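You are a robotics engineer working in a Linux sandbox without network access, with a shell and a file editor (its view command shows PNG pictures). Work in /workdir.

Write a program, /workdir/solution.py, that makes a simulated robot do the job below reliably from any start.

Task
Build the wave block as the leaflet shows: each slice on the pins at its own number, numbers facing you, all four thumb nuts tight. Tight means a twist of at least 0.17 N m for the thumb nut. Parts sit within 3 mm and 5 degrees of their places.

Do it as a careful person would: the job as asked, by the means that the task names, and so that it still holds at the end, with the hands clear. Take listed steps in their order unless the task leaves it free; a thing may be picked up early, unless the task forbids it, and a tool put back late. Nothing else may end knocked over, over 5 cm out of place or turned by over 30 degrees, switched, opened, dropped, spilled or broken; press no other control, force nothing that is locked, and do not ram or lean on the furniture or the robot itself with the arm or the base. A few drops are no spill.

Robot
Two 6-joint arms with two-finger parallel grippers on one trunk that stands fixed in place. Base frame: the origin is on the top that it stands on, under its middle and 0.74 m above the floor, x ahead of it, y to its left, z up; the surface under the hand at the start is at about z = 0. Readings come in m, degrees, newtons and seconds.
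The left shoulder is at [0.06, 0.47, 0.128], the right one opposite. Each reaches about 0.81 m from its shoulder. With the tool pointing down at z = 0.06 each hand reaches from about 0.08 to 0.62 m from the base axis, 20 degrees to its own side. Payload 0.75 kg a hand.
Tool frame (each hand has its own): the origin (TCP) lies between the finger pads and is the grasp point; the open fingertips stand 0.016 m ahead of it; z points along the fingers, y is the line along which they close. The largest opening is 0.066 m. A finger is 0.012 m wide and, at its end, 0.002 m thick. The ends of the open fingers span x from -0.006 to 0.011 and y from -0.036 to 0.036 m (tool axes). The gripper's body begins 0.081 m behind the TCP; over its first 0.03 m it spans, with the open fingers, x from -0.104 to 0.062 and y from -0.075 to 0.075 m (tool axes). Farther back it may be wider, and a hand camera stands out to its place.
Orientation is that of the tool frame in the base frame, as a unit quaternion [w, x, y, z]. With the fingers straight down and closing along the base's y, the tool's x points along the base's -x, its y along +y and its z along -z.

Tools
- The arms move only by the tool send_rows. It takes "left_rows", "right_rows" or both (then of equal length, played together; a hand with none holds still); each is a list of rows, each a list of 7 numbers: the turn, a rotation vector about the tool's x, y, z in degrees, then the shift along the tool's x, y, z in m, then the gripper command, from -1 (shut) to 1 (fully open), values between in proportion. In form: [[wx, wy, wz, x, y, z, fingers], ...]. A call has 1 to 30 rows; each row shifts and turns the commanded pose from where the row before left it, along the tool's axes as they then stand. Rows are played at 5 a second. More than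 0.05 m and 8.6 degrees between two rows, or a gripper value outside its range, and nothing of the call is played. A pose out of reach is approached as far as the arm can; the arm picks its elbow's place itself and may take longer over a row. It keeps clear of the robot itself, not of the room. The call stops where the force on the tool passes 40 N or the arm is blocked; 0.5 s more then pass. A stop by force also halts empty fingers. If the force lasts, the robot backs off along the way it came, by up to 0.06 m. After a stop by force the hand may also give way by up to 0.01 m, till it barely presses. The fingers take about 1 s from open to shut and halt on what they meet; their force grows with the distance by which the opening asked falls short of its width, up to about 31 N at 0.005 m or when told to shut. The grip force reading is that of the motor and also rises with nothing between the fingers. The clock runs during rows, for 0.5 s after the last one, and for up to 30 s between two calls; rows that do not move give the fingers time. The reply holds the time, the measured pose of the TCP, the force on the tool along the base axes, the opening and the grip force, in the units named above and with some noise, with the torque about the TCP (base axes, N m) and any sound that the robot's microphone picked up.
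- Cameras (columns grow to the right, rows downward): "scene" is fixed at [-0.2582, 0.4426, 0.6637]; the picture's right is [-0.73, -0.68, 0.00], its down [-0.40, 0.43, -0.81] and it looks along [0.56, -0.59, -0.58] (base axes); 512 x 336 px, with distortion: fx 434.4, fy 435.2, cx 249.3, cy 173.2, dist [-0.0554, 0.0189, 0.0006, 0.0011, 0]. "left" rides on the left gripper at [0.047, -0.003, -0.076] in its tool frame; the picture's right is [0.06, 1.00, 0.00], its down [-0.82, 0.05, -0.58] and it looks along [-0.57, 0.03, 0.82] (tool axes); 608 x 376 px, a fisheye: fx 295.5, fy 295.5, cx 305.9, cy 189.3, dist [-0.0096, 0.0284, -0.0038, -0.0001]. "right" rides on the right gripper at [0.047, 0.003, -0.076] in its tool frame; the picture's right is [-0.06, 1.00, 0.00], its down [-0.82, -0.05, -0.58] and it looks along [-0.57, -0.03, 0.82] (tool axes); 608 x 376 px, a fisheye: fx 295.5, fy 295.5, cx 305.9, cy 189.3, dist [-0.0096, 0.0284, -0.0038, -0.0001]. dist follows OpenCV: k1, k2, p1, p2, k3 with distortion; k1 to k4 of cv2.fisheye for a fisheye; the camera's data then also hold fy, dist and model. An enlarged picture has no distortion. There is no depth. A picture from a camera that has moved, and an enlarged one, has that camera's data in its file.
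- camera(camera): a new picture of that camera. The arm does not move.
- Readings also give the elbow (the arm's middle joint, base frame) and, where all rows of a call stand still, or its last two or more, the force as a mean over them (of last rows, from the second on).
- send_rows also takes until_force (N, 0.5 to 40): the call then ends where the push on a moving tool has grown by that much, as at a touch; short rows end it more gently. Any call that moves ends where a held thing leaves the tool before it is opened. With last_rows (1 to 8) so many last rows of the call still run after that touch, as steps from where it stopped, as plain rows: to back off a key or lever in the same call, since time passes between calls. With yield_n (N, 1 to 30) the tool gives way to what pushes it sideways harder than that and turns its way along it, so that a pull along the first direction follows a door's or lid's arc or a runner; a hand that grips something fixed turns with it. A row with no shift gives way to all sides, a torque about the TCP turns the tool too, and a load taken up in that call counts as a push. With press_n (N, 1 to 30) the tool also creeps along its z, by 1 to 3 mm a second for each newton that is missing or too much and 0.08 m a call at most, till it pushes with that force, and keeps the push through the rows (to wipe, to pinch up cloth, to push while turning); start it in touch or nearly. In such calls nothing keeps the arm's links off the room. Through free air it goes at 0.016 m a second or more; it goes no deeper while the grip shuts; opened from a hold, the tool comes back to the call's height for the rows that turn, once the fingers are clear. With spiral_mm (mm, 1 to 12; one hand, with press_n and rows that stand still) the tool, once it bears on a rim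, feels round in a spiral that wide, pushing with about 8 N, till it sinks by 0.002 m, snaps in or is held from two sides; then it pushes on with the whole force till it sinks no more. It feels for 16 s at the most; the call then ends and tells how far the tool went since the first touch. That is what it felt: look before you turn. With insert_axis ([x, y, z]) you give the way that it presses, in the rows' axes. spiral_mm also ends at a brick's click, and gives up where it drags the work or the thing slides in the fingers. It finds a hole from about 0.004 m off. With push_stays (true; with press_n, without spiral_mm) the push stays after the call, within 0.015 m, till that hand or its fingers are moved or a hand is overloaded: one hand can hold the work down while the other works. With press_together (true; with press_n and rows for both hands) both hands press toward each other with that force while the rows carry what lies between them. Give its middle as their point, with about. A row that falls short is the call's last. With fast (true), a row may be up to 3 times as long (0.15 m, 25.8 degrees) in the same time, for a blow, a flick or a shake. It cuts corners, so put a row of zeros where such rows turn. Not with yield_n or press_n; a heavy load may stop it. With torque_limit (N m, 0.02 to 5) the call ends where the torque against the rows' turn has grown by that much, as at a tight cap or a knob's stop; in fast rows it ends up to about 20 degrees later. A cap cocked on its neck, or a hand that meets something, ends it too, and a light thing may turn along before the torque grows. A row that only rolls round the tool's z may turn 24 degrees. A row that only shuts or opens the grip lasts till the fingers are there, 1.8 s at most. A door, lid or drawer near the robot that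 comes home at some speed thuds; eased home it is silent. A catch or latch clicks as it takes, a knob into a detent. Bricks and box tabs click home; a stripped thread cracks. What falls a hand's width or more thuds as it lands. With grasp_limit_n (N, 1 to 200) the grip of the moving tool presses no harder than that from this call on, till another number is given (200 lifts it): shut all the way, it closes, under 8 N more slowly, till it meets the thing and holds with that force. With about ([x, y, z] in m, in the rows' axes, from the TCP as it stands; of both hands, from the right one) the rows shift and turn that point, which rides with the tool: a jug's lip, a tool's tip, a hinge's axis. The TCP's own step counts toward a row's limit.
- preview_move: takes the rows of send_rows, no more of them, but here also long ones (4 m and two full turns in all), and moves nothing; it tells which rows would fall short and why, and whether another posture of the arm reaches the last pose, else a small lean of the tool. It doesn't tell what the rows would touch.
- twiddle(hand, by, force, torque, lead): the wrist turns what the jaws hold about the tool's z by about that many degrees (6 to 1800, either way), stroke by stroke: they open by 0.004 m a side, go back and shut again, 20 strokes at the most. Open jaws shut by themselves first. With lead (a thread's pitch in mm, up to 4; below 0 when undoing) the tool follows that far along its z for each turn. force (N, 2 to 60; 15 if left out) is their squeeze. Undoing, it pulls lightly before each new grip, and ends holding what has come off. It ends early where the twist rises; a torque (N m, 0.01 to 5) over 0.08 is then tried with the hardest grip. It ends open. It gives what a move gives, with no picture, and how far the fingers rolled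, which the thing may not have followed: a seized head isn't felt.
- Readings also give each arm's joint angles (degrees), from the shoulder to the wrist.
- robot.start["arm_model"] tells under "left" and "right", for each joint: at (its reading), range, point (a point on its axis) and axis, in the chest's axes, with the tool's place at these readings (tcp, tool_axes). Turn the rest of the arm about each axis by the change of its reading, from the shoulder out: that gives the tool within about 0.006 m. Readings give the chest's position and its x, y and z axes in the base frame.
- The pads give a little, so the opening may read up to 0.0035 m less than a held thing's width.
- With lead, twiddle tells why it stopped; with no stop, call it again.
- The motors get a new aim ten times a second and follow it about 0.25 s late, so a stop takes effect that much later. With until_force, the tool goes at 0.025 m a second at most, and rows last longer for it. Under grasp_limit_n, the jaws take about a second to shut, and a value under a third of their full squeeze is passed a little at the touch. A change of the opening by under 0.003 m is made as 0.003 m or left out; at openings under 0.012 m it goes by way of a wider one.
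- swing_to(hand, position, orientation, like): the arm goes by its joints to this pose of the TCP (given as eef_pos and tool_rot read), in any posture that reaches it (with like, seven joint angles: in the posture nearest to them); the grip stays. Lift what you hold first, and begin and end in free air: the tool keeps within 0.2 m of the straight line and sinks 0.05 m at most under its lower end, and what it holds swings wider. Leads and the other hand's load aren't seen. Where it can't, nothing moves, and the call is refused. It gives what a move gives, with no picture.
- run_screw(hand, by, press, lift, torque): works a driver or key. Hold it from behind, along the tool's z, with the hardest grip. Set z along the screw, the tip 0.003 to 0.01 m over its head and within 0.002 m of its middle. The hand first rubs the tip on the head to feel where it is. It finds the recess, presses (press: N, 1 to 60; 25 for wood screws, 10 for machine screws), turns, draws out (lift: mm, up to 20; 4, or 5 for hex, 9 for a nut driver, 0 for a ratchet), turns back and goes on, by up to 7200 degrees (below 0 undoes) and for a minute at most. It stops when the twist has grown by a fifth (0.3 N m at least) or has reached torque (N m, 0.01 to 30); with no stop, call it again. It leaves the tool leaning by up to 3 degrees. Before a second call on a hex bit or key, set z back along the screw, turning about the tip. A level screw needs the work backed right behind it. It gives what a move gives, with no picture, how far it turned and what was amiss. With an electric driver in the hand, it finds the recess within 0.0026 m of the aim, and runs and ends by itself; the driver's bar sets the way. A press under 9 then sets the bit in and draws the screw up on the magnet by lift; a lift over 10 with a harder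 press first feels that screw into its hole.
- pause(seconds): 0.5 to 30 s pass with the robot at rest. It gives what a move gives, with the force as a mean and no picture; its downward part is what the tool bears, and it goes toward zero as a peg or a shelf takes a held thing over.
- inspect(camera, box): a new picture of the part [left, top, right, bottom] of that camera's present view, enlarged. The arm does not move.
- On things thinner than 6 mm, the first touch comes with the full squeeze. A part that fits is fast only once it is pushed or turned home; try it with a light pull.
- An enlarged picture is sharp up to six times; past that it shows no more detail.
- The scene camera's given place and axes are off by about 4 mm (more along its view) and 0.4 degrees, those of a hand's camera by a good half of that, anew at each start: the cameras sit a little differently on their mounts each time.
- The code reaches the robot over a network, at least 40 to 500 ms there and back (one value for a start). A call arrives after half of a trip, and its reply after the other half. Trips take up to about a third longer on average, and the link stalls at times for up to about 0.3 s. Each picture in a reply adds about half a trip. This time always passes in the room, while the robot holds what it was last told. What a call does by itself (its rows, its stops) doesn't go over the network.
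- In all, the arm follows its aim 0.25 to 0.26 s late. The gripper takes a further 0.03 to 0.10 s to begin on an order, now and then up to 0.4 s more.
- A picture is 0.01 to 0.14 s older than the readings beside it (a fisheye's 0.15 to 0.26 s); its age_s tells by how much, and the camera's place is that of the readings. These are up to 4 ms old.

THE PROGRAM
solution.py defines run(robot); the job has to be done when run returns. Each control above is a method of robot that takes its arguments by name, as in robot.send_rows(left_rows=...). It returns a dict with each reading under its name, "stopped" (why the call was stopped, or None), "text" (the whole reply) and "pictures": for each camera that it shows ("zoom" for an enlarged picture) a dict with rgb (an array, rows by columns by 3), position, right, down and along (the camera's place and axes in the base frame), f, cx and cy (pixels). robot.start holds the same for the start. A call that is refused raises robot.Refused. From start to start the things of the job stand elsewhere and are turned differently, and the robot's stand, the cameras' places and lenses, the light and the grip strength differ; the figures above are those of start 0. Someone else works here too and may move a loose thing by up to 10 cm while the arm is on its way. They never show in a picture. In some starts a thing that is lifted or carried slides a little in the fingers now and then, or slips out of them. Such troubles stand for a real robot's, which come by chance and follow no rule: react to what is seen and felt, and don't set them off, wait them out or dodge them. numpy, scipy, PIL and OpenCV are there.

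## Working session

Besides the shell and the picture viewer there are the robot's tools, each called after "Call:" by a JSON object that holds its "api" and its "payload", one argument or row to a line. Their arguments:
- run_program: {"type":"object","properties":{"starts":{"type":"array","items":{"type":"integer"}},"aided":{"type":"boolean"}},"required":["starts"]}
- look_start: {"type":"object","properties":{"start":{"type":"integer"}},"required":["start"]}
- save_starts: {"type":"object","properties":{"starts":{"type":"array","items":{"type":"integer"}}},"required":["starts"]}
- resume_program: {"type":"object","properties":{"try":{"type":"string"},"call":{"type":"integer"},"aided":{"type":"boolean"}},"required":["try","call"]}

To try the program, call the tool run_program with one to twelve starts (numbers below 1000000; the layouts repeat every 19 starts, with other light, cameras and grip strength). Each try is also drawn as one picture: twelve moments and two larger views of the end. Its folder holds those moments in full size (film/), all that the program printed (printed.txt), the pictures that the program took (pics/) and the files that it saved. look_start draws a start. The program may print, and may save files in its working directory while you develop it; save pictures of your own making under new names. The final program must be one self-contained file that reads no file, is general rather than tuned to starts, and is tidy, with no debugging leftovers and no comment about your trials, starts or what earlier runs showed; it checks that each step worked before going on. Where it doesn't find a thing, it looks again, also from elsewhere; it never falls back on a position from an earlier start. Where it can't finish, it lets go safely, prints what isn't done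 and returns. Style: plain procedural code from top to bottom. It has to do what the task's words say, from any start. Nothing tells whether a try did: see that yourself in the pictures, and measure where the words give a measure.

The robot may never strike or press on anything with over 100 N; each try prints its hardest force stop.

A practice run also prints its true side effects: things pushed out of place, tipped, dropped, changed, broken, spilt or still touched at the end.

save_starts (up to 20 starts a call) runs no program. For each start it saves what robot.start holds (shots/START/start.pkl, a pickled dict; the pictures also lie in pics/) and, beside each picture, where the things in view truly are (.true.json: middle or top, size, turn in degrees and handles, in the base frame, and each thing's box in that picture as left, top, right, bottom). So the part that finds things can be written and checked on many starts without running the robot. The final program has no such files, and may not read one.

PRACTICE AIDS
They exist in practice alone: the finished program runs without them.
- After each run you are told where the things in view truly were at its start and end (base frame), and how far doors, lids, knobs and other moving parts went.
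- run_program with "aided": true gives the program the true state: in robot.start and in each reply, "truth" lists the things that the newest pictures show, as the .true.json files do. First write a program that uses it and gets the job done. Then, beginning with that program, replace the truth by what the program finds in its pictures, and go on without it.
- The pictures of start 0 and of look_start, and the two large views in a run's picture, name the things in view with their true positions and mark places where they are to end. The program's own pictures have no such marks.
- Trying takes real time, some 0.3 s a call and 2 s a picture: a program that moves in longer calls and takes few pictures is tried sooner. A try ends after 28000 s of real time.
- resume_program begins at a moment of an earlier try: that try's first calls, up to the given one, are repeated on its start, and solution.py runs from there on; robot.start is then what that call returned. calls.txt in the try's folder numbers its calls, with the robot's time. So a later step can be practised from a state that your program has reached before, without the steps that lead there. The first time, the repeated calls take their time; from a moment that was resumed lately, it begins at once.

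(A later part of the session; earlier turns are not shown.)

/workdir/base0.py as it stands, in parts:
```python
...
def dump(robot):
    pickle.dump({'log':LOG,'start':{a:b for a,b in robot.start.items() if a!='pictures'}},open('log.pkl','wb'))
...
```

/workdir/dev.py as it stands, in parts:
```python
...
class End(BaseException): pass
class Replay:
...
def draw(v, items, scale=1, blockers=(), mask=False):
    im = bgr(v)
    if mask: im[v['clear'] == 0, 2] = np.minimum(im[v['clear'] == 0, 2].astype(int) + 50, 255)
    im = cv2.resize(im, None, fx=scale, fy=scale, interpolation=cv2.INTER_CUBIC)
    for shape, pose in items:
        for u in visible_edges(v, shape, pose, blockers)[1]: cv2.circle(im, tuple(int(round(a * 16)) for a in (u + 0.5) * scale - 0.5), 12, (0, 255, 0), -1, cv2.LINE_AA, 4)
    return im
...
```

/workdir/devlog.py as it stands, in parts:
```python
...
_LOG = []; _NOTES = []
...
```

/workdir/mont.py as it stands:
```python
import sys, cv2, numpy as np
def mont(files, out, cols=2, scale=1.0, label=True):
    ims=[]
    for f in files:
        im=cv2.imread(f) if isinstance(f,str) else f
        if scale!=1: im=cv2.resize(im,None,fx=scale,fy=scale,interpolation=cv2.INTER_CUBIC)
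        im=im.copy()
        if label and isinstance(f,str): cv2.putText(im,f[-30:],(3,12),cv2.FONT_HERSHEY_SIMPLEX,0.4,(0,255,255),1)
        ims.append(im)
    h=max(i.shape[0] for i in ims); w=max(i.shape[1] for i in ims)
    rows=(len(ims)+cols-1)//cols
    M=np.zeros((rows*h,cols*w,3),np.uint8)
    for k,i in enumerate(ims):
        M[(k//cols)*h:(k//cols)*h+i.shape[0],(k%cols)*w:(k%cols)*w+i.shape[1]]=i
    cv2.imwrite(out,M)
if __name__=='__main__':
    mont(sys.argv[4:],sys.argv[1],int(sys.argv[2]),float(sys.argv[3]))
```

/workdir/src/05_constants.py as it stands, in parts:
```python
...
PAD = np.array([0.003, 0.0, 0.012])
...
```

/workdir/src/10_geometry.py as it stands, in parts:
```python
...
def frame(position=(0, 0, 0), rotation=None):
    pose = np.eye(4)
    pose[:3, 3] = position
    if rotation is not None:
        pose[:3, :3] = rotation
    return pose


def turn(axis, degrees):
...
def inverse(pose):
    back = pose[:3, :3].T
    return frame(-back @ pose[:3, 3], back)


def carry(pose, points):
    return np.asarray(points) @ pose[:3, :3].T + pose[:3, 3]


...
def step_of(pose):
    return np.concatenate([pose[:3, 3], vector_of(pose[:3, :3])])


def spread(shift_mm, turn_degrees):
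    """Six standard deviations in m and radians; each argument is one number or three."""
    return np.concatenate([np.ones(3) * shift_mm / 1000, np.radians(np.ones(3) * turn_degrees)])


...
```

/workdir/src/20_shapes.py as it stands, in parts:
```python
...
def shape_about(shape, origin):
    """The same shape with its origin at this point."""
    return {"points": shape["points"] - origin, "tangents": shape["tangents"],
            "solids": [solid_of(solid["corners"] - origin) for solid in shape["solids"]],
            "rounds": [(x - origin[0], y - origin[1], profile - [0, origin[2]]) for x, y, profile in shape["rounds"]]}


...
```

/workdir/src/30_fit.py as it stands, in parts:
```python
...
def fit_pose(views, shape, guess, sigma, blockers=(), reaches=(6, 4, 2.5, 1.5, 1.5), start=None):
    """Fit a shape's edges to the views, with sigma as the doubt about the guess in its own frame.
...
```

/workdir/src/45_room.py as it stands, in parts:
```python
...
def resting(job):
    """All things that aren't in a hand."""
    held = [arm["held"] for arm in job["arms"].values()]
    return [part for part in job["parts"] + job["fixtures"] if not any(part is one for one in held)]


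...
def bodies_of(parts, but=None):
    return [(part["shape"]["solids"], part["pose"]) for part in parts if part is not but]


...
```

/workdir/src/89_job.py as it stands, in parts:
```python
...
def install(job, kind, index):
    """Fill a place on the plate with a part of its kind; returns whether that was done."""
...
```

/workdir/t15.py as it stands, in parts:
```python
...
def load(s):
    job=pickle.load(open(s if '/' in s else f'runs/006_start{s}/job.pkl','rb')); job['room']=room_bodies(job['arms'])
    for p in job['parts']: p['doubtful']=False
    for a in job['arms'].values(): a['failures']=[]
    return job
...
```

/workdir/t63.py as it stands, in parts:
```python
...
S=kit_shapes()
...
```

View /workdir/v/c3.png

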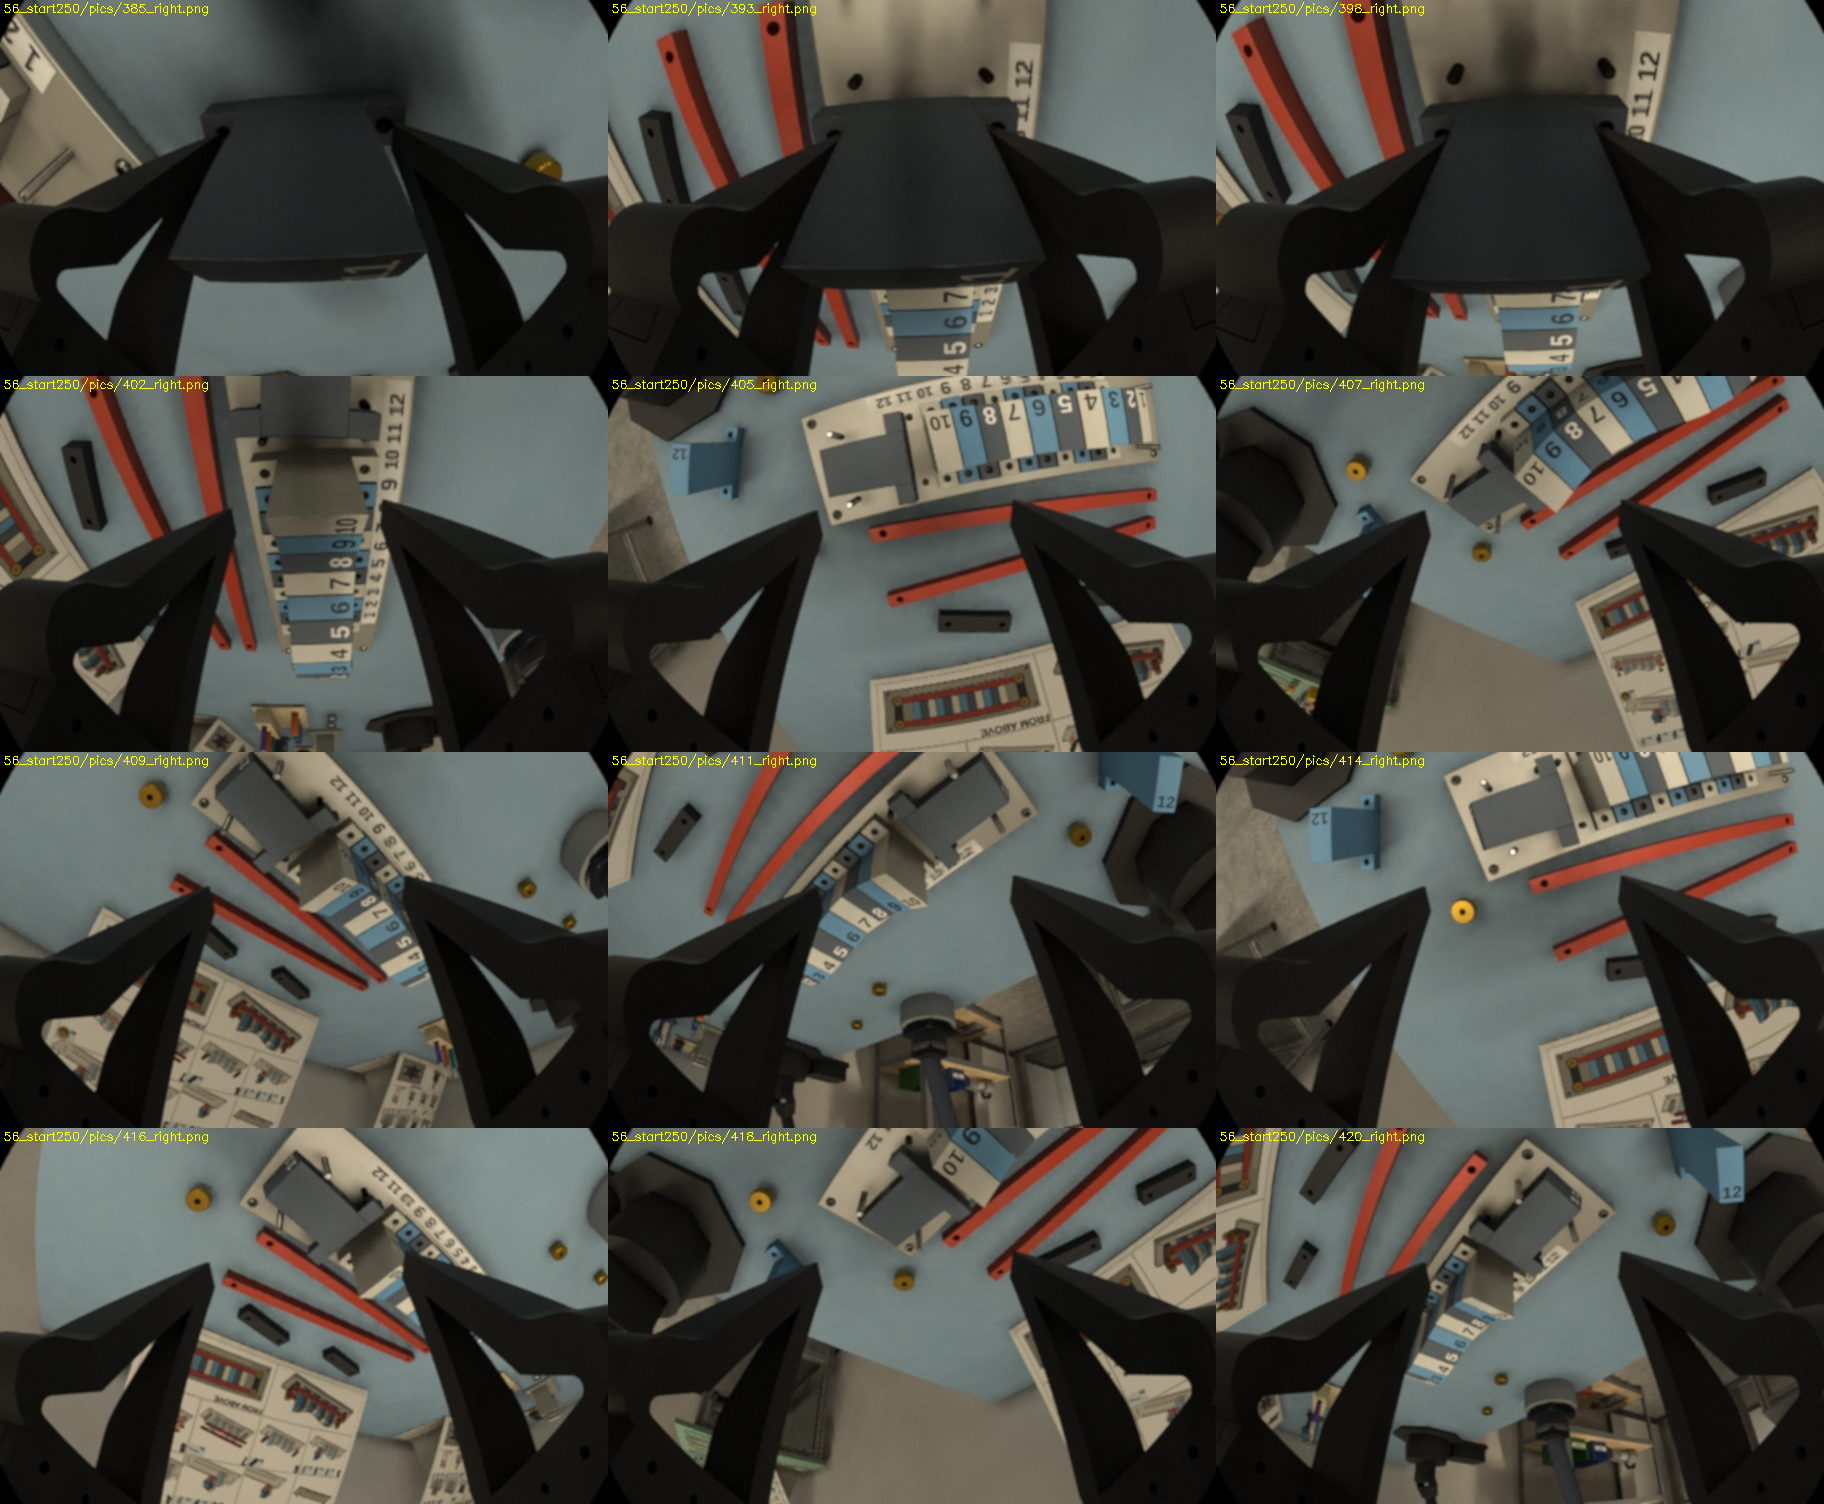

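```bash
cd /workdir; cat > t85.py <<'E'
exec(open('dev.py').read())
d='runs/056_start250'
R=Replay(d); job=pickle.load(open(d+'/job_slice9_320.pkl','rb')); job['robot']=R; job['views']=[]; R.i=320; _LOG[:]=[0]*320
_ch=check_hold; S=[]
def check_hold(job,hand,view):
    arm=job['arms'][hand]; S.append((view,arm['hold'].copy(),arm['held'],bodies_of(resting(job))))
    return _ch(job,hand,view)
_f=find_over_place
def find_over_place(*a): raise End()
try: install(job,'slice',10)
except End as e: print(e)
pickle.dump(S,open('v/hold250.pkl','wb'))
ims=[]
for view,hold,part,blockers in S[1:]:
    hold=S[1][1]
    pads, closing = carry(inverse(hold), PAD), np.abs(hold[1, :3])
    shape, sigma = shape_about(part["shape"], pads), spread(3.0 - 1.5 * closing, 0.7 + 2.3 * closing)
    fits=[]
    for x, z, angle in [(x, z, angle) for z in (0, 0.007, 0.013) for x in (0, -0.005, 0.005) for angle in (0, -7, 7)]:
        slid = frame(PAD + [x, 0, z], turn("y", angle)) @ frame(-PAD) @ hold @ frame(pads)
        fit = fit_pose([view], shape, view["tool"] @ slid, sigma, blockers, (10, 8, 6, 4, 2.5, 1.5, 1.5)); fits.append(fit)
        print(x,z,angle,step_of(inverse(view['tool'] @ hold @ frame(pads)) @ fit['pose'])/spread(1,1), round(fit['support'],2), fit['count'])
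    view=dict(view,image=np.sqrt(view['image']/255)*300)
    ims+=[draw(view,[(shape,p)],3,blockers)[150:1000,400:1450] for p in (view['tool']@hold@frame(pads),fits[2]['pose'])]
mont(ims,'v.png',2)
E
python3 t85.py 2>&1 | tail -58 | cut -c1-150
```

```text
[357]   eased [ 0.7  1.  -1.5]
[360]   plate [-0.86 -0.51 -1.05  0.23  0.22  0.  ] 0.50 645
[360]   seated slice 11 [-1.23  0.95  1.34  0.77  1.01 -0.73] 0.22 169

0 0 0 [-0.4   0.26  0.3  -0.23  0.16 -0.15] 0.57 83
0 0 -7 [ 1.76 -0.29 -1.3  -0.23  5.17 -0.2 ] 0.4 93
0 0 7 [-6.59 -1.98 -6.83 -0.09 -8.65 -0.48] 0.62 97
-0.005 0 0 [-1.63  0.48  0.98 -0.14 -2.75 -0.13] 0.44 83
-0.005 0 -7 [-7.2   0.   -0.31 -0.18  9.64 -0.25] 0.32 48
-0.005 0 7 [-3.98  0.44  0.36 -0.01 -7.64  0.06] 0.47 68
0.005 0 0 [ 4.64  0.52  1.36  0.04  0.9  -0.21] 0.21 109
0.005 0 -7 [ 3.78  0.66  1.55 -0.2   7.26 -0.21] 0.36 96
0.005 0 7 [ 3.57  0.67  1.74 -0.15 -3.95 -0.14] 0.31 107
0 0.007 0 [-1.38 -1.37 -5.79 -0.28  1.46 -0.48] 0.45 89
0 0.007 -7 [ 1.25 -0.61 -6.91 -0.07  6.93  0.07] 0.26 100
0 0.007 7 [ 1.08 -1.4  -4.35 -0.41 -6.62 -0.07] 0.29 114
-0.005 0.007 0 [-2.56 -1.62 -5.22 -0.21 -1.08 -0.43] 0.37 89
-0.005 0.007 -7 [-5.27 -0.01 -6.43 -0.3   6.49 -0.27] 0.17 79
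-0.005 0.007 7 [-6.68 -2.06 -6.92 -0.09 -8.69 -0.45] 0.6 98
0.005 0.007 0 [ 2.72 -1.01 -3.46 -0.27 -0.75 -0.16] 0.25 109
0.005 0.007 -7 [ 2.31  0.04 -5.34 -0.03  7.97  0.05] 0.28 104
0.005 0.007 7 [ 6.    0.53 -3.95 -0.24 -9.24 -0.25] 0.2 129
0 0.013 0 [ -0.37   0.26 -14.45  -0.05   0.55  -0.2 ] 0.17 114
0 0.013 -7 [  1.5   -0.75 -10.45  -0.08   9.27  -0.09] 0.25 106
0 0.013 7 [-0.85 -0.01 -9.32 -0.42 -8.24 -0.13] 0.28 117
-0.005 0.013 0 [-3.55 -2.32 -8.74 -0.4  -1.   -0.43] 0.42 96
-0.005 0.013 -7 [ -1.09  -0.21 -12.4   -0.05   5.69  -0.19] 0.23 101
-0.005 0.013 7 [ -6.45   0.3  -12.68  -0.3   -4.56  -0.5 ] 0.36 99
0.005 0.013 0 [  5.5   -0.4  -12.31  -0.05  -1.62  -0.13] 0.11 129
0.005 0.013 -7 [  4.29  -0.38 -12.49  -0.24   4.48   0.11] 0.09 123
0.005 0.013 7 [  4.59  -0.03 -11.5   -0.02  -6.13  -0.14] 0.11 131
0 0 0 [ 0.05  0.37  0.99 -0.34 -2.04 -0.19] 0.58 88
0 0 -7 [ 1.17 -0.21 -0.46 -0.32  1.42 -0.42] 0.43 94
0 0 7 [-3.28 -0.82 -2.93 -0.26 -7.89 -0.5 ] 0.51 90
-0.005 0 0 [-8.33 -1.7  -5.51 -0.3  -4.22 -0.34] 0.32 80
-0.005 0 -7 [-6.72  0.    0.41 -0.18  8.19 -0.38] 0.28 56
-0.005 0 7 [-3.24 -0.06 -0.07 -0.19 -8.21 -0.18] 0.37 69
0.005 0 0 [ 4.47  0.02  0.28 -0.34 -3.04 -0.18] 0.29 114
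0.005 0 -7 [ 1.25 -0.18 -0.35 -0.32  1.53 -0.39] 0.42 94
0.005 0 7 [ 3.8   0.09  0.59 -0.46 -6.24 -0.15] 0.28 114
0 0.007 0 [ 0.72  0.   -1.16 -0.33  0.57 -0.14] 0.44 96
0 0.007 -7 [ 2.93  0.36 -5.27  0.17  6.25  0.41] 0.25 107
0 0.007 7 [  1.46  -0.94  -4.24  -0.55 -10.46  -0.07] 0.37 122
-0.005 0.007 0 [-1.83 -1.41 -4.36 -0.43 -2.49 -0.19] 0.44 93
-0.005 0.007 -7 [-9.72  0.42 -5.97 -0.18  7.34 -0.12] 0.28 58
-0.005 0.007 7 [-0.48 -0.03  0.36 -0.08 -2.56 -0.18] 0.52 86
0.005 0.007 0 [ 3.42 -0.12 -7.04 -0.06  1.45 -0.21] 0.2 115
0.005 0.007 -7 [ 4.75 -0.82 -2.37  0.04  8.79 -0.28] 0.24 109
0.005 0.007 7 [ 6.69 -0.53 -9.02 -0.1  -6.54 -0.11] 0.15 111
0 0.013 0 [  0.08   0.46 -16.71  -0.03  -0.35  -0.21] 0.19 85
0 0.013 -7 [  2.45  -0.66 -15.09  -0.11   6.81  -0.19] 0.21 84
0 0.013 7 [ -0.16   0.59 -12.1   -0.04  -7.13  -0.19] 0.16 96
-0.005 0.013 0 [ -4.52   0.99 -14.38   0.08  -0.11  -0.09] 0.1 68
-0.005 0.013 -7 [ -2.68  -0.02 -13.84  -0.04   6.38  -0.12] 0.08 64
-0.005 0.013 7 [ -1.38  -0.52 -15.52  -0.13  -7.99  -0.17] 0.19 89
0.005 0.013 0 [  7.77  -0.45 -11.54   0.16  -1.04   0.1 ] 0.14 105
0.005 0.013 -7 [  2.82  -0.7  -15.44   0.04   8.57  -0.22] 0.21 88
0.005 0.013 7 [  5.96   0.02 -10.71  -0.09  -7.25  -0.21] 0.13 110
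```

View /workdir/v.png

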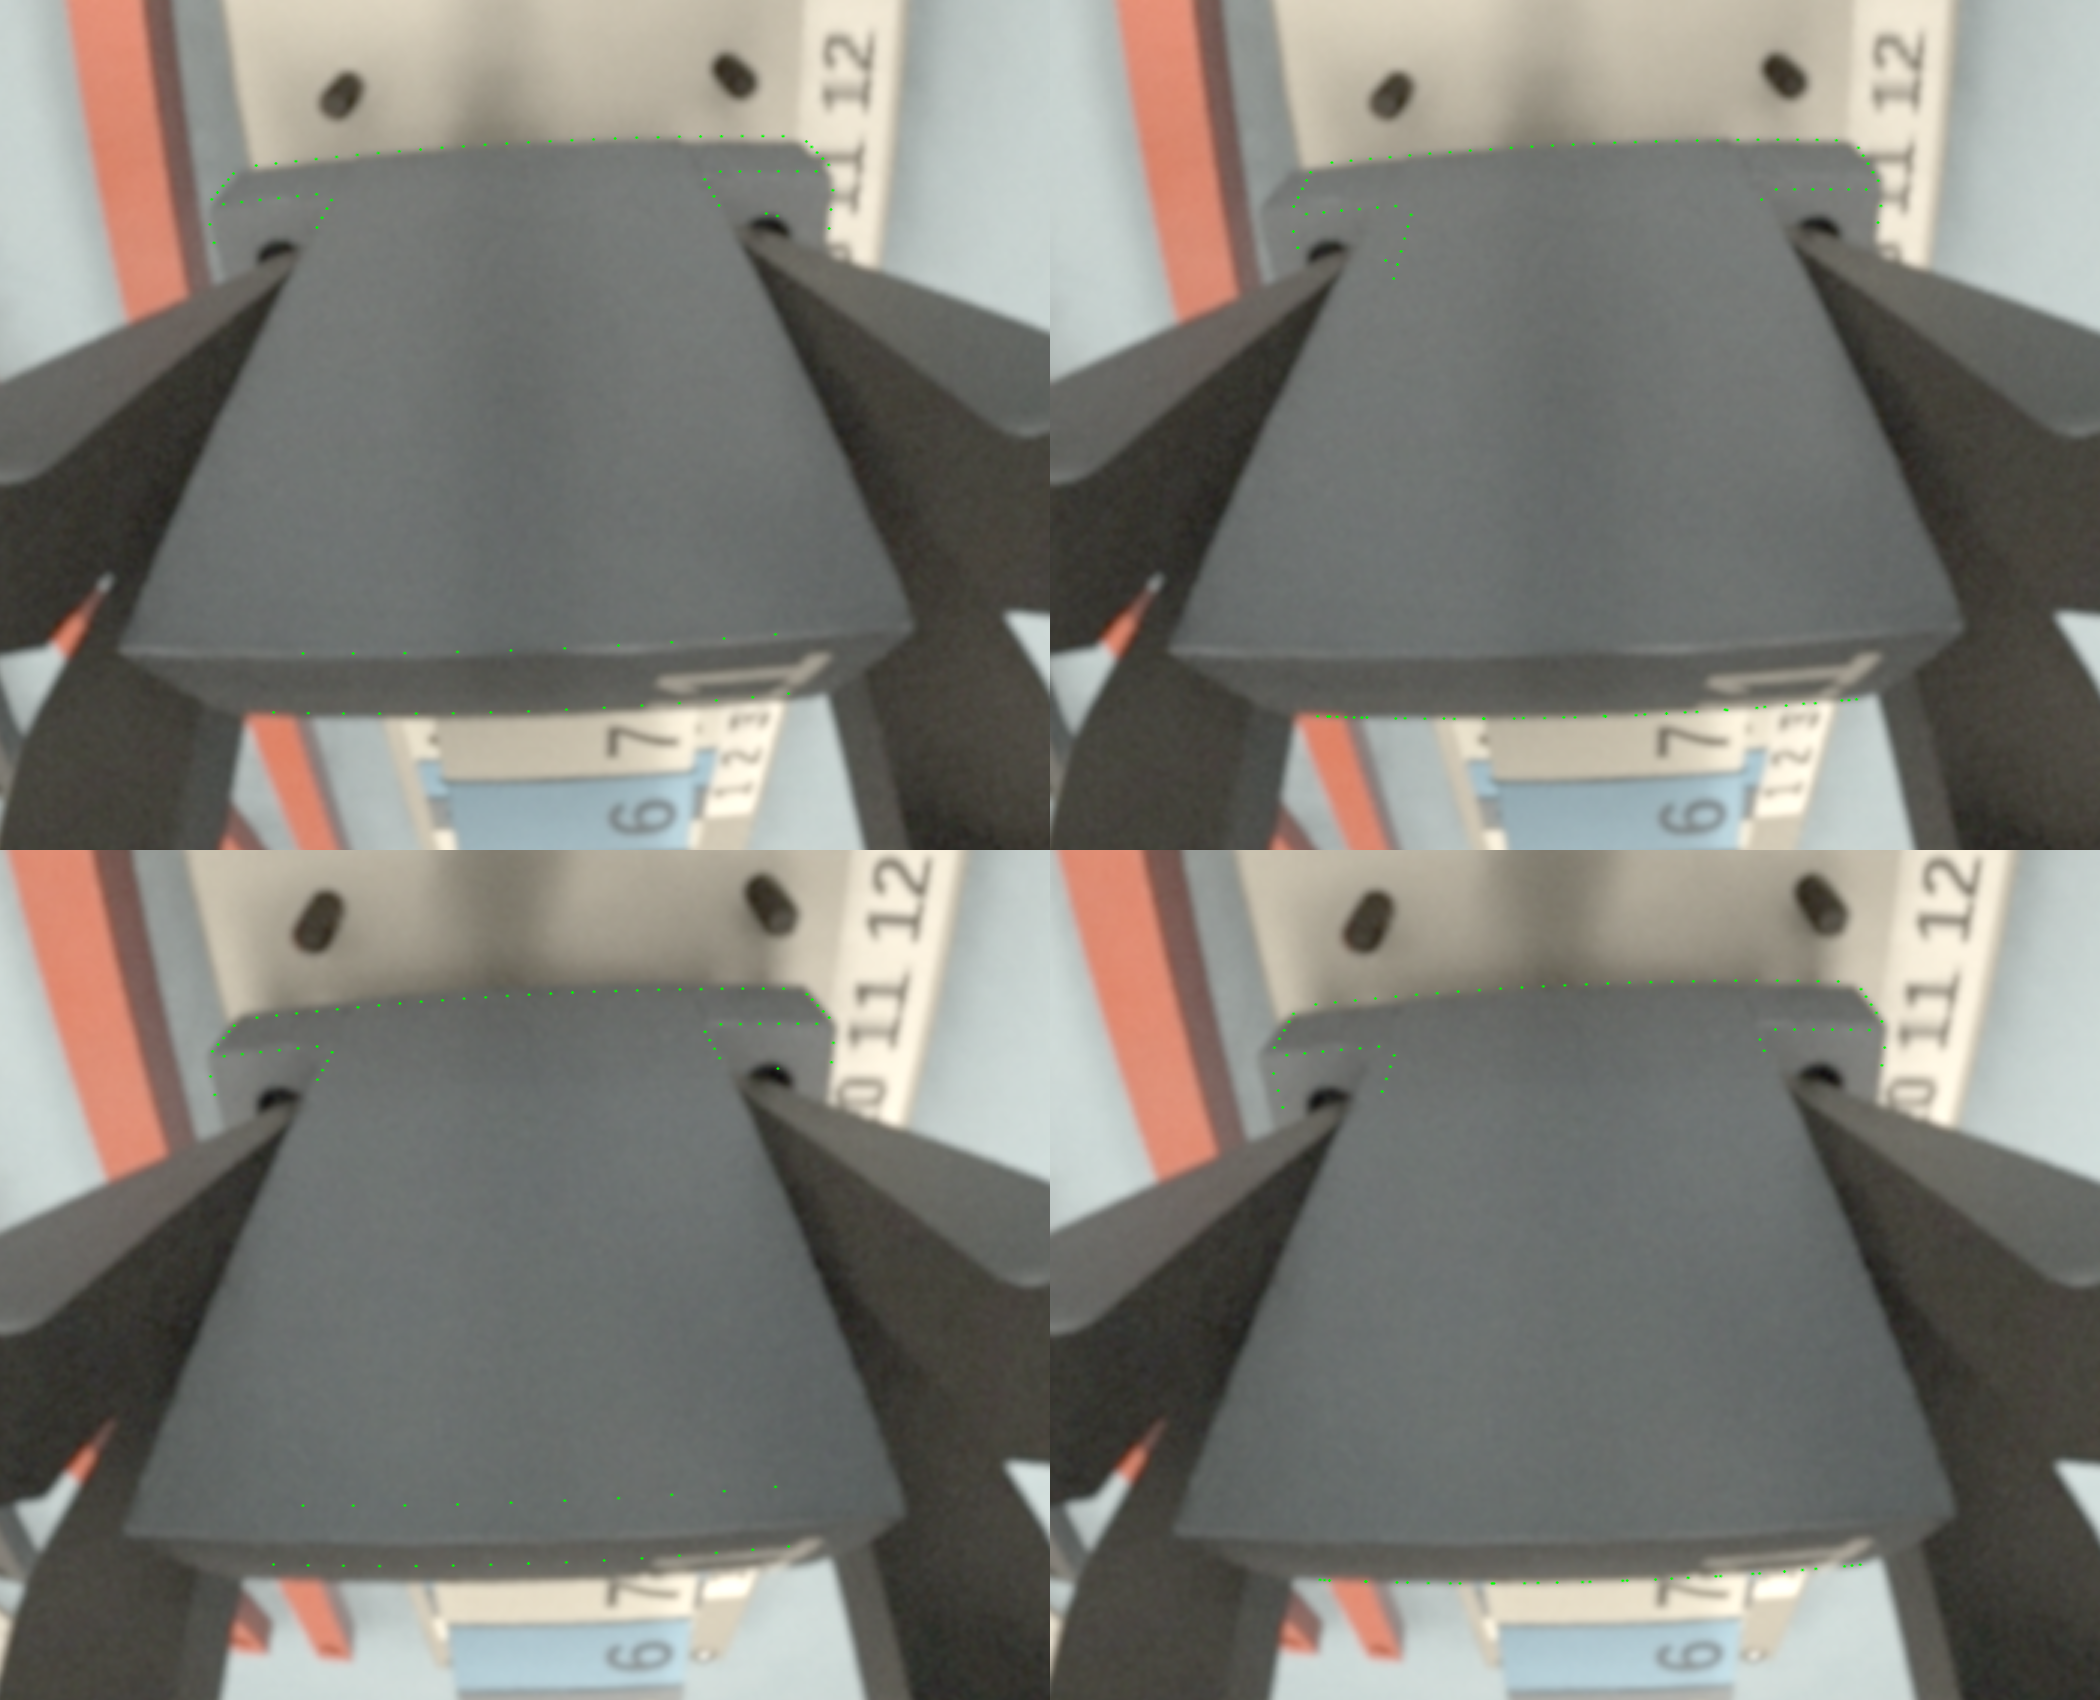

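```bash
cd /workdir && ls src && wc -l src/*.py && grep -n "def " src/75_handle.py src/70_plan.py
```

```text
00_head.py
05_constants.py
10_geometry.py
20_shapes.py
30_fit.py
40_arm.py
45_room.py
50_camera.py
60_find.py
70_plan.py
75_handle.py
80_nuts.py
85_recover.py
89_job.py
     9 src/00_head.py
   124 src/05_constants.py
   115 src/10_geometry.py
   225 src/20_shapes.py
   101 src/30_fit.py
   203 src/40_arm.py
   251 src/45_room.py
   142 src/50_camera.py
   336 src/60_find.py
   373 src/70_plan.py
   318 src/75_handle.py
   138 src/80_nuts.py
   183 src/85_recover.py
   204 src/89_job.py
  2722 total
src/75_handle.py:5:def lookout(job, arm, tool):
src/75_handle.py:16:def refit(job, view, part):
src/75_handle.py:30:def is_misread(job, view, part):
src/75_handle.py:37:def observe(job, hand, focus):
src/75_handle.py:52:def reach_for(job, part, grasps, slack):
src/75_handle.py:78:def is_holding(arm):
src/75_handle.py:82:def pick(job, part, grasps, slack):
src/75_handle.py:100:def let_go(job, hands, slack):
src/75_handle.py:111:def held_pose(arm):
src/75_handle.py:115:def check_hold(job, hand, view):
src/75_handle.py:138:def carry_to(job, hands, goal, careful):
src/75_handle.py:152:def lead(job, goals, height, pace=0.006, **options):
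src/75_handle.py:158:def height_over(arm, goal):
src/75_handle.py:163:def put_down(job, hands, spot):
src/75_handle.py:180:def slide(job, hands, spot):
src/75_handle.py:189:def draw_aside(job, part, touches, goal):
src/75_handle.py:207:def work_shape(job):
src/75_handle.py:219:def local_plate(job, view):
src/75_handle.py:227:def meet_pins(job, hands, place):
src/75_handle.py:246:def feel_down(job, hand, force, width):
src/75_handle.py:261:def lower_onto(job, hands, place):
src/75_handle.py:280:def lift_off(job, hands, place):
src/75_handle.py:290:def is_seated(job, view, part, place, slack=0.0035):
src/75_handle.py:300:def seat(job, hands, place):
src/70_plan.py:5:def new_grasp(point, yaw, lean, width, cost, seats):
src/70_plan.py:11:def with_side_leans(grasps):
src/70_plan.py:16:def approach_of(grasp):
src/70_plan.py:22:def low_grip(lean):
src/70_plan.py:27:def tipping_grasps(part):
src/70_plan.py:47:def grasps_of(part):
src/70_plan.py:76:def opening_for(grasp, slack):
src/70_plan.py:80:def strain_of(arm, tool):
src/70_plan.py:91:def rate_grasps(job, arm, part, pose, grasps, slack, bodies, least=0.0025):
src/70_plan.py:106:def rate_picks(job, part, grasps, slack, bodies):
src/70_plan.py:112:def free_spots(job, part, lie, bodies):
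src/70_plan.py:131:def poses_between(start, end, pace):
src/70_plan.py:137:def over_seat(job, part, goal):
src/70_plan.py:143:def bar_way(job, part, start, end, bodies):
src/70_plan.py:161:def left_end_first(pose):
src/70_plan.py:165:def rate_pair(job, part, pose, goal, slack, bodies):
src/70_plan.py:188:def plan_strokes(job, arm, seat, bodies):
src/70_plan.py:204:def rate_seats(job, arm, part, goal, grasps, bodies):
src/70_plan.py:215:def plan_draw(job, part, bodies):
src/70_plan.py:237:def plan_move(job, part, goals, slack, direct=True):
src/70_plan.py:264:def cheapest_grasp(job, part, spot, grasps, bodies, costs):
src/70_plan.py:277:def plans_by_table(job, part, goal, grasps, bodies, picks, seats):
src/70_plan.py:299:def plan_slide(job, part, slack):
src/70_plan.py:321:def seat_of(kind, index):
src/70_plan.py:333:def goals_of(job, kind, index):
src/70_plan.py:339:def parts_for(job, kind, index):
src/70_plan.py:350:def plan_next(job, kind, index):
```

```bash
cd /workdir && cat src/75_handle.py
```

```text
# ---------------------------------------------------------------- taking and setting down

def lookout(job, arm, tool):
    """A clear pose behind a grasp from which the camera sees what the fingers will meet, or None."""
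    skin, bodies = hand_skin(job, FULL_GAP), bodies_of(resting(job))
    for back in (0.03, 0.0, 0.06):
        for height in np.arange(max(0.04 - back, 0.0), 0.2, 0.01):
            path = way_up(arm, tool, tool[2, 3] - back * tool[2, 2] + height, back)
            if path and clearances(job, [tool_at(arm, path[-1])], skin, bodies)[0][0] > TRAVEL_ROOM + 0.001:
                return tool_at(arm, path[-1])
    return None


def refit(job, view, part):
    """Fit a loose part anew; returns how well the view bears it out, or None if it shows too little of it."""
    blockers = bodies_of(job["parts"] + job["fixtures"], part)
    guess = slid_to_ends(job, [view], part, at_rest(part), blockers)
    whole = len(visible_edges(dict(view, clear=np.ones_like(view["clear"])), part["shape"], guess, ())[0])
    fit = fit_nearby(view, part["shape"], guess, level_spread(guess, 4, 3), blockers, (9, 6, 4, 2.5, 1.5, 1.5))
    note('  refit', name_of(part), (fit['pose'][:3,3]-at_rest(part)[:3,3])*1000, yaw_of(inverse(guess)@fit['pose']), fit['support'], fit['count'], whole)
    if fit["count"] < max(25, (0.2 if part["kind"] == "bar" else 0.35) * whole):
        return None
    if fit["support"] > SEEN:
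        part["pose"] = fit["pose"]
    return fit["support"]


def is_misread(job, view, part):
    """Whether this view shows another number on a slice, or shows it the other way round."""
    scores = number_scores(job, view, part["pose"], bodies_of(resting(job), part))
    note('  number', part['number'], scores[part['number'] - 1, 0], 'best', int(scores.argmax()) // 2 + 1, int(scores.argmax()) % 2, np.sort(scores.ravel())[-2:])
    return scores.max() > max(0.6, scores[part["number"] - 1, 0] + 0.15)


def observe(job, hand, focus):
    """Look at a part and the loose ones around it; returns whether it is there as it was thought to be."""
    view = look(job, hand)
    clear_clutter(job, [view])
    for part in loose_parts(job):
        if part is not focus and apart(part["pose"], focus["pose"])[0] < 0.12:
            support = refit(job, view, part)
            part["doubtful"] |= support is not None and support < 0.6 * GONE
    support = refit(job, view, focus)
    focus["doubtful"] = support is None or support <= SEEN
    if focus["number"] and not focus["doubtful"] and is_misread(job, view, focus):
        focus["doubtful"] = focus["misread"] = True
    return not focus["doubtful"]


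def reach_for(job, part, grasps, slack):
    """Bring the open fingers round a part, looking on the way; returns its pose as each hand sees it, or None."""
    arms, seen = job["arms"], {}
    for hand, grasp in grasps.items():
        arms[hand]["grip"] = grip_for(opening_for(grasp, slack) + 0.02)
        above = lookout(job, arms[hand], part["pose"] @ grasp["pose"])
        if above is None or travel(job, hand, above) or not observe(job, hand, part):
            return None
        seen[hand], skin = part["pose"], hand_skin(job, opening_for(grasp, slack))
        if clearances(job, [part["pose"] @ grasp["pose"]], skin, bodies_of(resting(job), part))[0][0] < 0:
            note('no room any more')
            return None
    for hand, grasp in grasps.items():
        arms[hand]["grip"], part["pose"] = grip_for(opening_for(grasp, slack)), seen[hand]
        if travel(job, hand, raised(seen[hand] @ grasp["pose"], 0.0025), careful=True):
            return None
        support = refit(job, look(job, hand), part)
        part["doubtful"] = support is not None and support < GONE
        if part["doubtful"] or apart(seen[hand] @ grasp["pose"], part["pose"] @ grasp["pose"])[0] > 0.008:
            return None
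        seen[hand] = part["pose"]
    tools = {hand: seen[hand] @ grasp["pose"] for hand, grasp in grasps.items()}
    settle(job, tools, 0.0015, 0.7, 3)
    return seen if all(apart(arms[hand]["pose"], tool)[0] < 0.005 for hand, tool in tools.items()) else None


def is_holding(arm):
    return arm["grasp"]["width"] - 0.006 < arm["gap"] < arm["grasp"]["width"] + 0.002


def pick(job, part, grasps, slack):
    """Take the part with each hand that has a grasp; returns whether all of them hold it."""
    make_way_for(job, next(iter(grasps)))
    seen = reach_for(job, part, {hand: approach_of(grasp) for hand, grasp in grasps.items()}, slack)
    if not seen:
        return False
    set_gap(job, grasps, 0.0)
    for hand, grasp in grasps.items():
        slip = step_of(inverse(job["arms"][hand]["pose"]) @ seen[hand] @ grasp["pose"])
        hold = pose_of(slip * [1, 0, 1, 0, 1, 0]) @ inverse(grasp["pose"])
        job["arms"][hand].update(held=part, grasp=grasp, hold=hold)
        note('gripped', name_of(part), hand, job['arms'][hand]['gap']*1000, grasp['width']*1000, slip/spread(1,1))
    if not all(is_holding(job["arms"][hand]) for hand in grasps):
        let_go(job, grasps, slack)
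        part["doubtful"] = True
    return not part["doubtful"]


def let_go(job, hands, slack):
    """Stop pressing, and open the fingers by slack."""
    arms = [job["arms"][hand] for hand in hands]
    if any(arm["force"][2] > 1.5 * BEYOND_FRICTION for arm in arms):
        play(job, {arm["hand"]: [arm["joints"]] for arm in arms}, free=False)
        note('  eased', *[arm['force'] for arm in arms])
    for arm in arms:
        arm["held"] = None
    set_gap(job, hands, opening_for(arms[0]["grasp"], slack))


def held_pose(arm):
    return arm["pose"] @ arm["hold"]


def check_hold(job, hand, view):
    """Fit the held part in a view of its hand, as it may have slid between the pads; returns whether it was seen."""
    arm, blockers = job["arms"][hand], bodies_of(resting(job))
    hold = inverse(view["tool"]) @ slid_to_ends(job, [view], arm["held"], view["tool"] @ arm["hold"], blockers)
    pads, closing = carry(inverse(hold), PAD), np.abs(hold[1, :3])
    shape, sigma = shape_about(arm["held"]["shape"], pads), spread(3.0 - 1.5 * closing, 0.7 + 2.3 * closing)
    slides = [(x, z, angle) for z in (0, 0.007, 0.013) for x in (0, -0.005, 0.005) for angle in (0, -7, 7)]
    best = {"support": 0.0}
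    for x, z, angle in slides:
        slid = frame(PAD + [x, 0, z], turn("y", angle)) @ frame(-PAD) @ hold @ frame(pads)
        fit = fit_pose([view], shape, view["tool"] @ slid, sigma, blockers, (10, 8, 6, 4, 2.5, 1.5, 1.5))
        if fit["support"] > best["support"] + 0.04:
            best = fit
        if best["support"] > 0.6:
            break
    note('  hold', *([step_of(inverse(view['tool'] @ arm['hold'] @ frame(pads)) @ best['pose'])/spread(1,1), best['support'], best['count'], (x, z, angle)] if 'pose' in best else ['unseen']))
    if best["support"] < SEEN:
        return False
    arm["hold"] = inverse(view["tool"]) @ best["pose"] @ frame(-pads)
    arm["held"]["pose"] = held_pose(arm)
    return True


def carry_to(job, hands, goal, careful):
    """Take what one hand or both hold to a pose, over whatever is in the way; returns why not, or None."""
    arms = [job["arms"][hand] for hand in hands]
    if len(arms) == 1:
        return travel(job, arms[0]["hand"], goal @ inverse(arms[0]["hold"]), careful)
    start = blend(held_pose(arms[0]), held_pose(arms[1]), 0.5)
    way = bar_way(job, arms[0]["held"], start, goal, bodies_of(resting(job)))
    paths = {arm["hand"]: [joints_for(arm, pose @ inverse(start) @ arm["pose"], -3.0) for pose in way or ()]
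             for arm in arms}
    if not way or any(joints is None for path in paths.values() for joints in path):
        return "no clear way"
    return play(job, paths, still=CALM_ROWS)


def lead(job, goals, height, pace=0.006, **options):
    """Take what the hands hold straight to this height over its goal as each hand knows it."""
    return glide(job, {hand: raised(goal, height) @ inverse(job["arms"][hand]["hold"]) for hand, goal in goals.items()},
                 pace, **options)


def height_over(arm, goal):
    """How high the held part is over its goal, at the place where this hand grips it."""
    return arm["pose"][2, 3] - (goal @ inverse(arm["hold"]))[2, 3]


def put_down(job, hands, spot):
    """Set what the hands hold on the table; returns whether it got there."""
    part, goals = job["arms"][hands[0]]["held"], {}
    if carry_to(job, hands, raised(spot, 0.018), False):
        return False
    for hand in hands:
        check_hold(job, hand, look(job, hand))
        tips = carry(spot @ inverse(job["arms"][hand]["hold"]), hand_skin(job, job["arms"][hand]["gap"]))[:, 2].min()
        goals[hand] = raised(spot, max(0.0, 0.004 - tips))
    if lead(job, goals, 0.007, still=1) or lead(job, goals, -0.002, 0.004, free=False):
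        return False
    note('put', name_of(part), (part['pose'][:3,3]-spot[:3,3])*1000, job['arms'][hands[0]]['force'])
    let_go(job, hands, PICK_SLACK)
    part["pose"], part["rest"] = lying_like(part["pose"], spot), spot
    return True


def slide(job, hands, spot):
    """Slide what the hands hold over the table to a spot; returns whether it got there."""
    part = job["arms"][hands[0]]["held"]
    stop = lead(job, dict.fromkeys(hands, spot), 0.0, 0.005, free=False)
    let_go(job, hands, TIGHT_SLACK)
    part["pose"] = at_rest(part)
    return not stop


def draw_aside(job, part, touches, goal):
    """Press the shut fingertips on a part's top and draw them sideways, so that it slides along or rolls over."""
    hand, across = next(iter(touches)), (goal - part["pose"])[:3, 3]
    arm = job["arms"][hand]
    make_way_for(job, hand)
    if reach_for(job, part, touches, 0.0):
        note('  roll from', arm['pose'][:3,3]*1000, across*1000)
        step = [0.0] * 3 + [float(value) for value in across @ arm["aim"][:3, :3] / 22] + [arm["grip"]]
        rows = [[0.0] * 6 + [arm["grip"]]] * 4 + [step] * 22
        take_readings(job, job["robot"].send_rows(**{hand + "_rows": rows}, press_n=ROLL_FORCE))
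        note('  rolled', arm['pose'][:3,3]*1000, arm['force'])
        lose_aim(arm)
        rise(job, hand, 0.06)
    part["doubtful"] = part["misread"] = True


# ---------------------------------------------------------------- seating

def work_shape(job):
    """The plate with the slices, spacers and bars that sit on it, as one shape."""
    shape = dict(job["shapes"]["plate"])
    for part in job["parts"]:
        if part["place"] is not None and part["kind"] != "nut":
            own, place = part["shape"], part["place"]
            shape["points"] = np.vstack([shape["points"], carry(place, own["points"][::2])])
            shape["tangents"] = np.vstack([shape["tangents"], own["tangents"][::2] @ place[:3, :3].T])
            shape["solids"] = shape["solids"] + [solid_of(carry(place, solid["corners"])) for solid in own["solids"]]
    return shape


def local_plate(job, view):
    """The plate's pose as this view shows it, which takes out the arm's errors at this place."""
    blockers = bodies_of([part for part in job["parts"] if part["place"] is None or part["kind"] == "nut"])
    fit = fit_nearby(view, work_shape(job), job["plate"], spread((3, 3, 1.5), 0.3), blockers, (8, 6, 4, 2.5, 1.5, 1.5))
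    note('  plate', step_of(inverse(job['plate'])@fit['pose'])/spread(1,1), fit['support'], fit['count'])
    return fit["pose"] if fit["support"] > 0.4 else job["plate"]


def meet_pins(job, hands, place):
    """Sight the held part and its place, and lower it till it bears on its pins or has entered them.

    Returns the pose at which it will sit as each hand sees it, or None if the hands were stopped.
    """
    goals, entry = {}, ENTRY[job["arms"][hands[0]]["held"]["kind"]]
    for hand in hands:
        view = look(job, hand)
        check_hold(job, hand, view)
        goals[hand] = local_plate(job, view) @ place
    for height in (0.007, 0.003):
        if lead(job, goals, entry + height, still=1):
            return None
        note('  off', *[step_of(inverse(goals[h] @ inverse(job['arms'][h]['hold']) @ frame(PAD)) @ job['arms'][h]['pose'] @ frame(PAD))/spread(1,1) for h in hands])
    stop = lead(job, goals, entry - 0.0055, 0.003, free=False)
    note('  enter', *[(1000 * (height_over(job['arms'][h], goals[h]) - entry), *job['arms'][h]['force']) for h in hands])
    return None if stop else goals


def feel_down(job, hand, force, width):
    """Press down and feel round in a spiral this wide (m) till what the hand holds sinks onto its pins."""
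    arm, robot = job["arms"][hand], job["robot"]
    down = [float(value) for value in -arm["aim"][2, :3]]
    reply = robot.send_rows(**{hand + "_rows": [[0.0] * 6 + [arm["grip"]]] * 3}, press_n=force,
                            spiral_mm=1000 * width, insert_axis=down)
    note('  spiral', reply['t'], reply['text'][reply['text'].find('tool went'):][:75].replace('\n',' '))
    if not reply["stopped"]:
        # A spiral that has run out leaves the hand pushing sideways; a stop at a touch takes that push away.
        row = [0.0] * 3 + [0.002 * value for value in down] + [arm["grip"]]
        reply = robot.send_rows(**{hand + "_rows": [row] * 3}, until_force=0.5)
    take_readings(job, reply)
    lose_aim(arm)


def lower_onto(job, hands, place):
    """Lower the held slice, spacer or bar onto its pins or studs; returns whether it is seen to be down."""
    arms, goals = [job["arms"][hand] for hand in hands], meet_pins(job, hands, place)
    if not goals:
        return False
    entered = ENTRY[arms[0]["held"]["kind"]] - 0.0025
    for arm in arms:
        if height_over(arm, goals[arm["hand"]]) > entered:
            feel_down(job, arm["hand"], *((8, 0.004) if len(arms) == 1 else (6, 0.003)))
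    if not all(height_over(arm, goals[arm["hand"]]) < entered and is_holding(arm) for arm in arms):
        return False
    below = {arm["hand"]: raised(held_pose(arm), -height_over(arm, goals[arm["hand"]])) for arm in arms}
    lead(job, below, -0.003, 0.005, free=False)
    note('  down', *[(1000 * height_over(job['arms'][h], goals[h]), *job['arms'][h]['force']) for h in hands])
    for hand in hands:
        check_hold(job, hand, look(job, hand))
    return all(height_over(arm, goals[arm["hand"]]) < 0.005 and is_holding(arm) for arm in arms)


def lift_off(job, hands, place):
    """Raise the held part straight off its pins for another go; returns whether the hands still have it."""
    arms = [job["arms"][hand] for hand in hands]
    if not all(is_holding(arm) for arm in arms):
        return False
    height = (job["plate"] @ place)[2, 3] + ENTRY[arms[0]["held"]["kind"]] + 0.012
    stop = lead(job, {arm["hand"]: raised(held_pose(arm), -held_pose(arm)[2, 3]) for arm in arms}, height, still=1)
    return not stop and all(is_holding(arm) and held_pose(arm)[2, 3] > height - 0.007 for arm in arms)


def is_seated(job, view, part, place, slack=0.0035):
    """Whether the view shows the part on its place; a view from above tells its height only within slack (m)."""
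    goal = local_plate(job, view) @ place
    fit = fit_pose([view], part["shape"], goal, spread(2, 2), bodies_of(job["parts"] + job["fixtures"], part))
    note('  seated', name_of(part), step_of(inverse(goal) @ fit['pose'])/spread(1,1), fit['support'], fit['count'])
    shift = fit["pose"][:3, 3] - goal[:3, 3]
    return (fit["count"] >= 20 and fit["support"] > 0.4 and np.linalg.norm(shift[:2]) < 0.003
            and abs(shift[2]) < slack and apart(goal, fit["pose"])[1] < 4)


def seat(job, hands, place):
    """Put the held slice, spacer or bar on its place in the plate's frame; returns whether it sits there."""
    part = job["arms"][hands[0]]["held"]
    if carry_to(job, hands, over_seat(job, part, job["plate"] @ place), True):
        return False
    for _ in range(4):
        if lower_onto(job, hands, place):
            break
        if not lift_off(job, hands, place):
            return False
    else:
        return False
    let_go(job, hands, SEAT_SLACK)
    part["pose"], part["place"] = job["plate"] @ place, place
    for hand in hands:
        rise(job, hand, 0.06)
    if not all(is_seated(job, look(job, hand), part, place) for hand in hands):
        part["place"] = None
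    return part["place"] is not None
```

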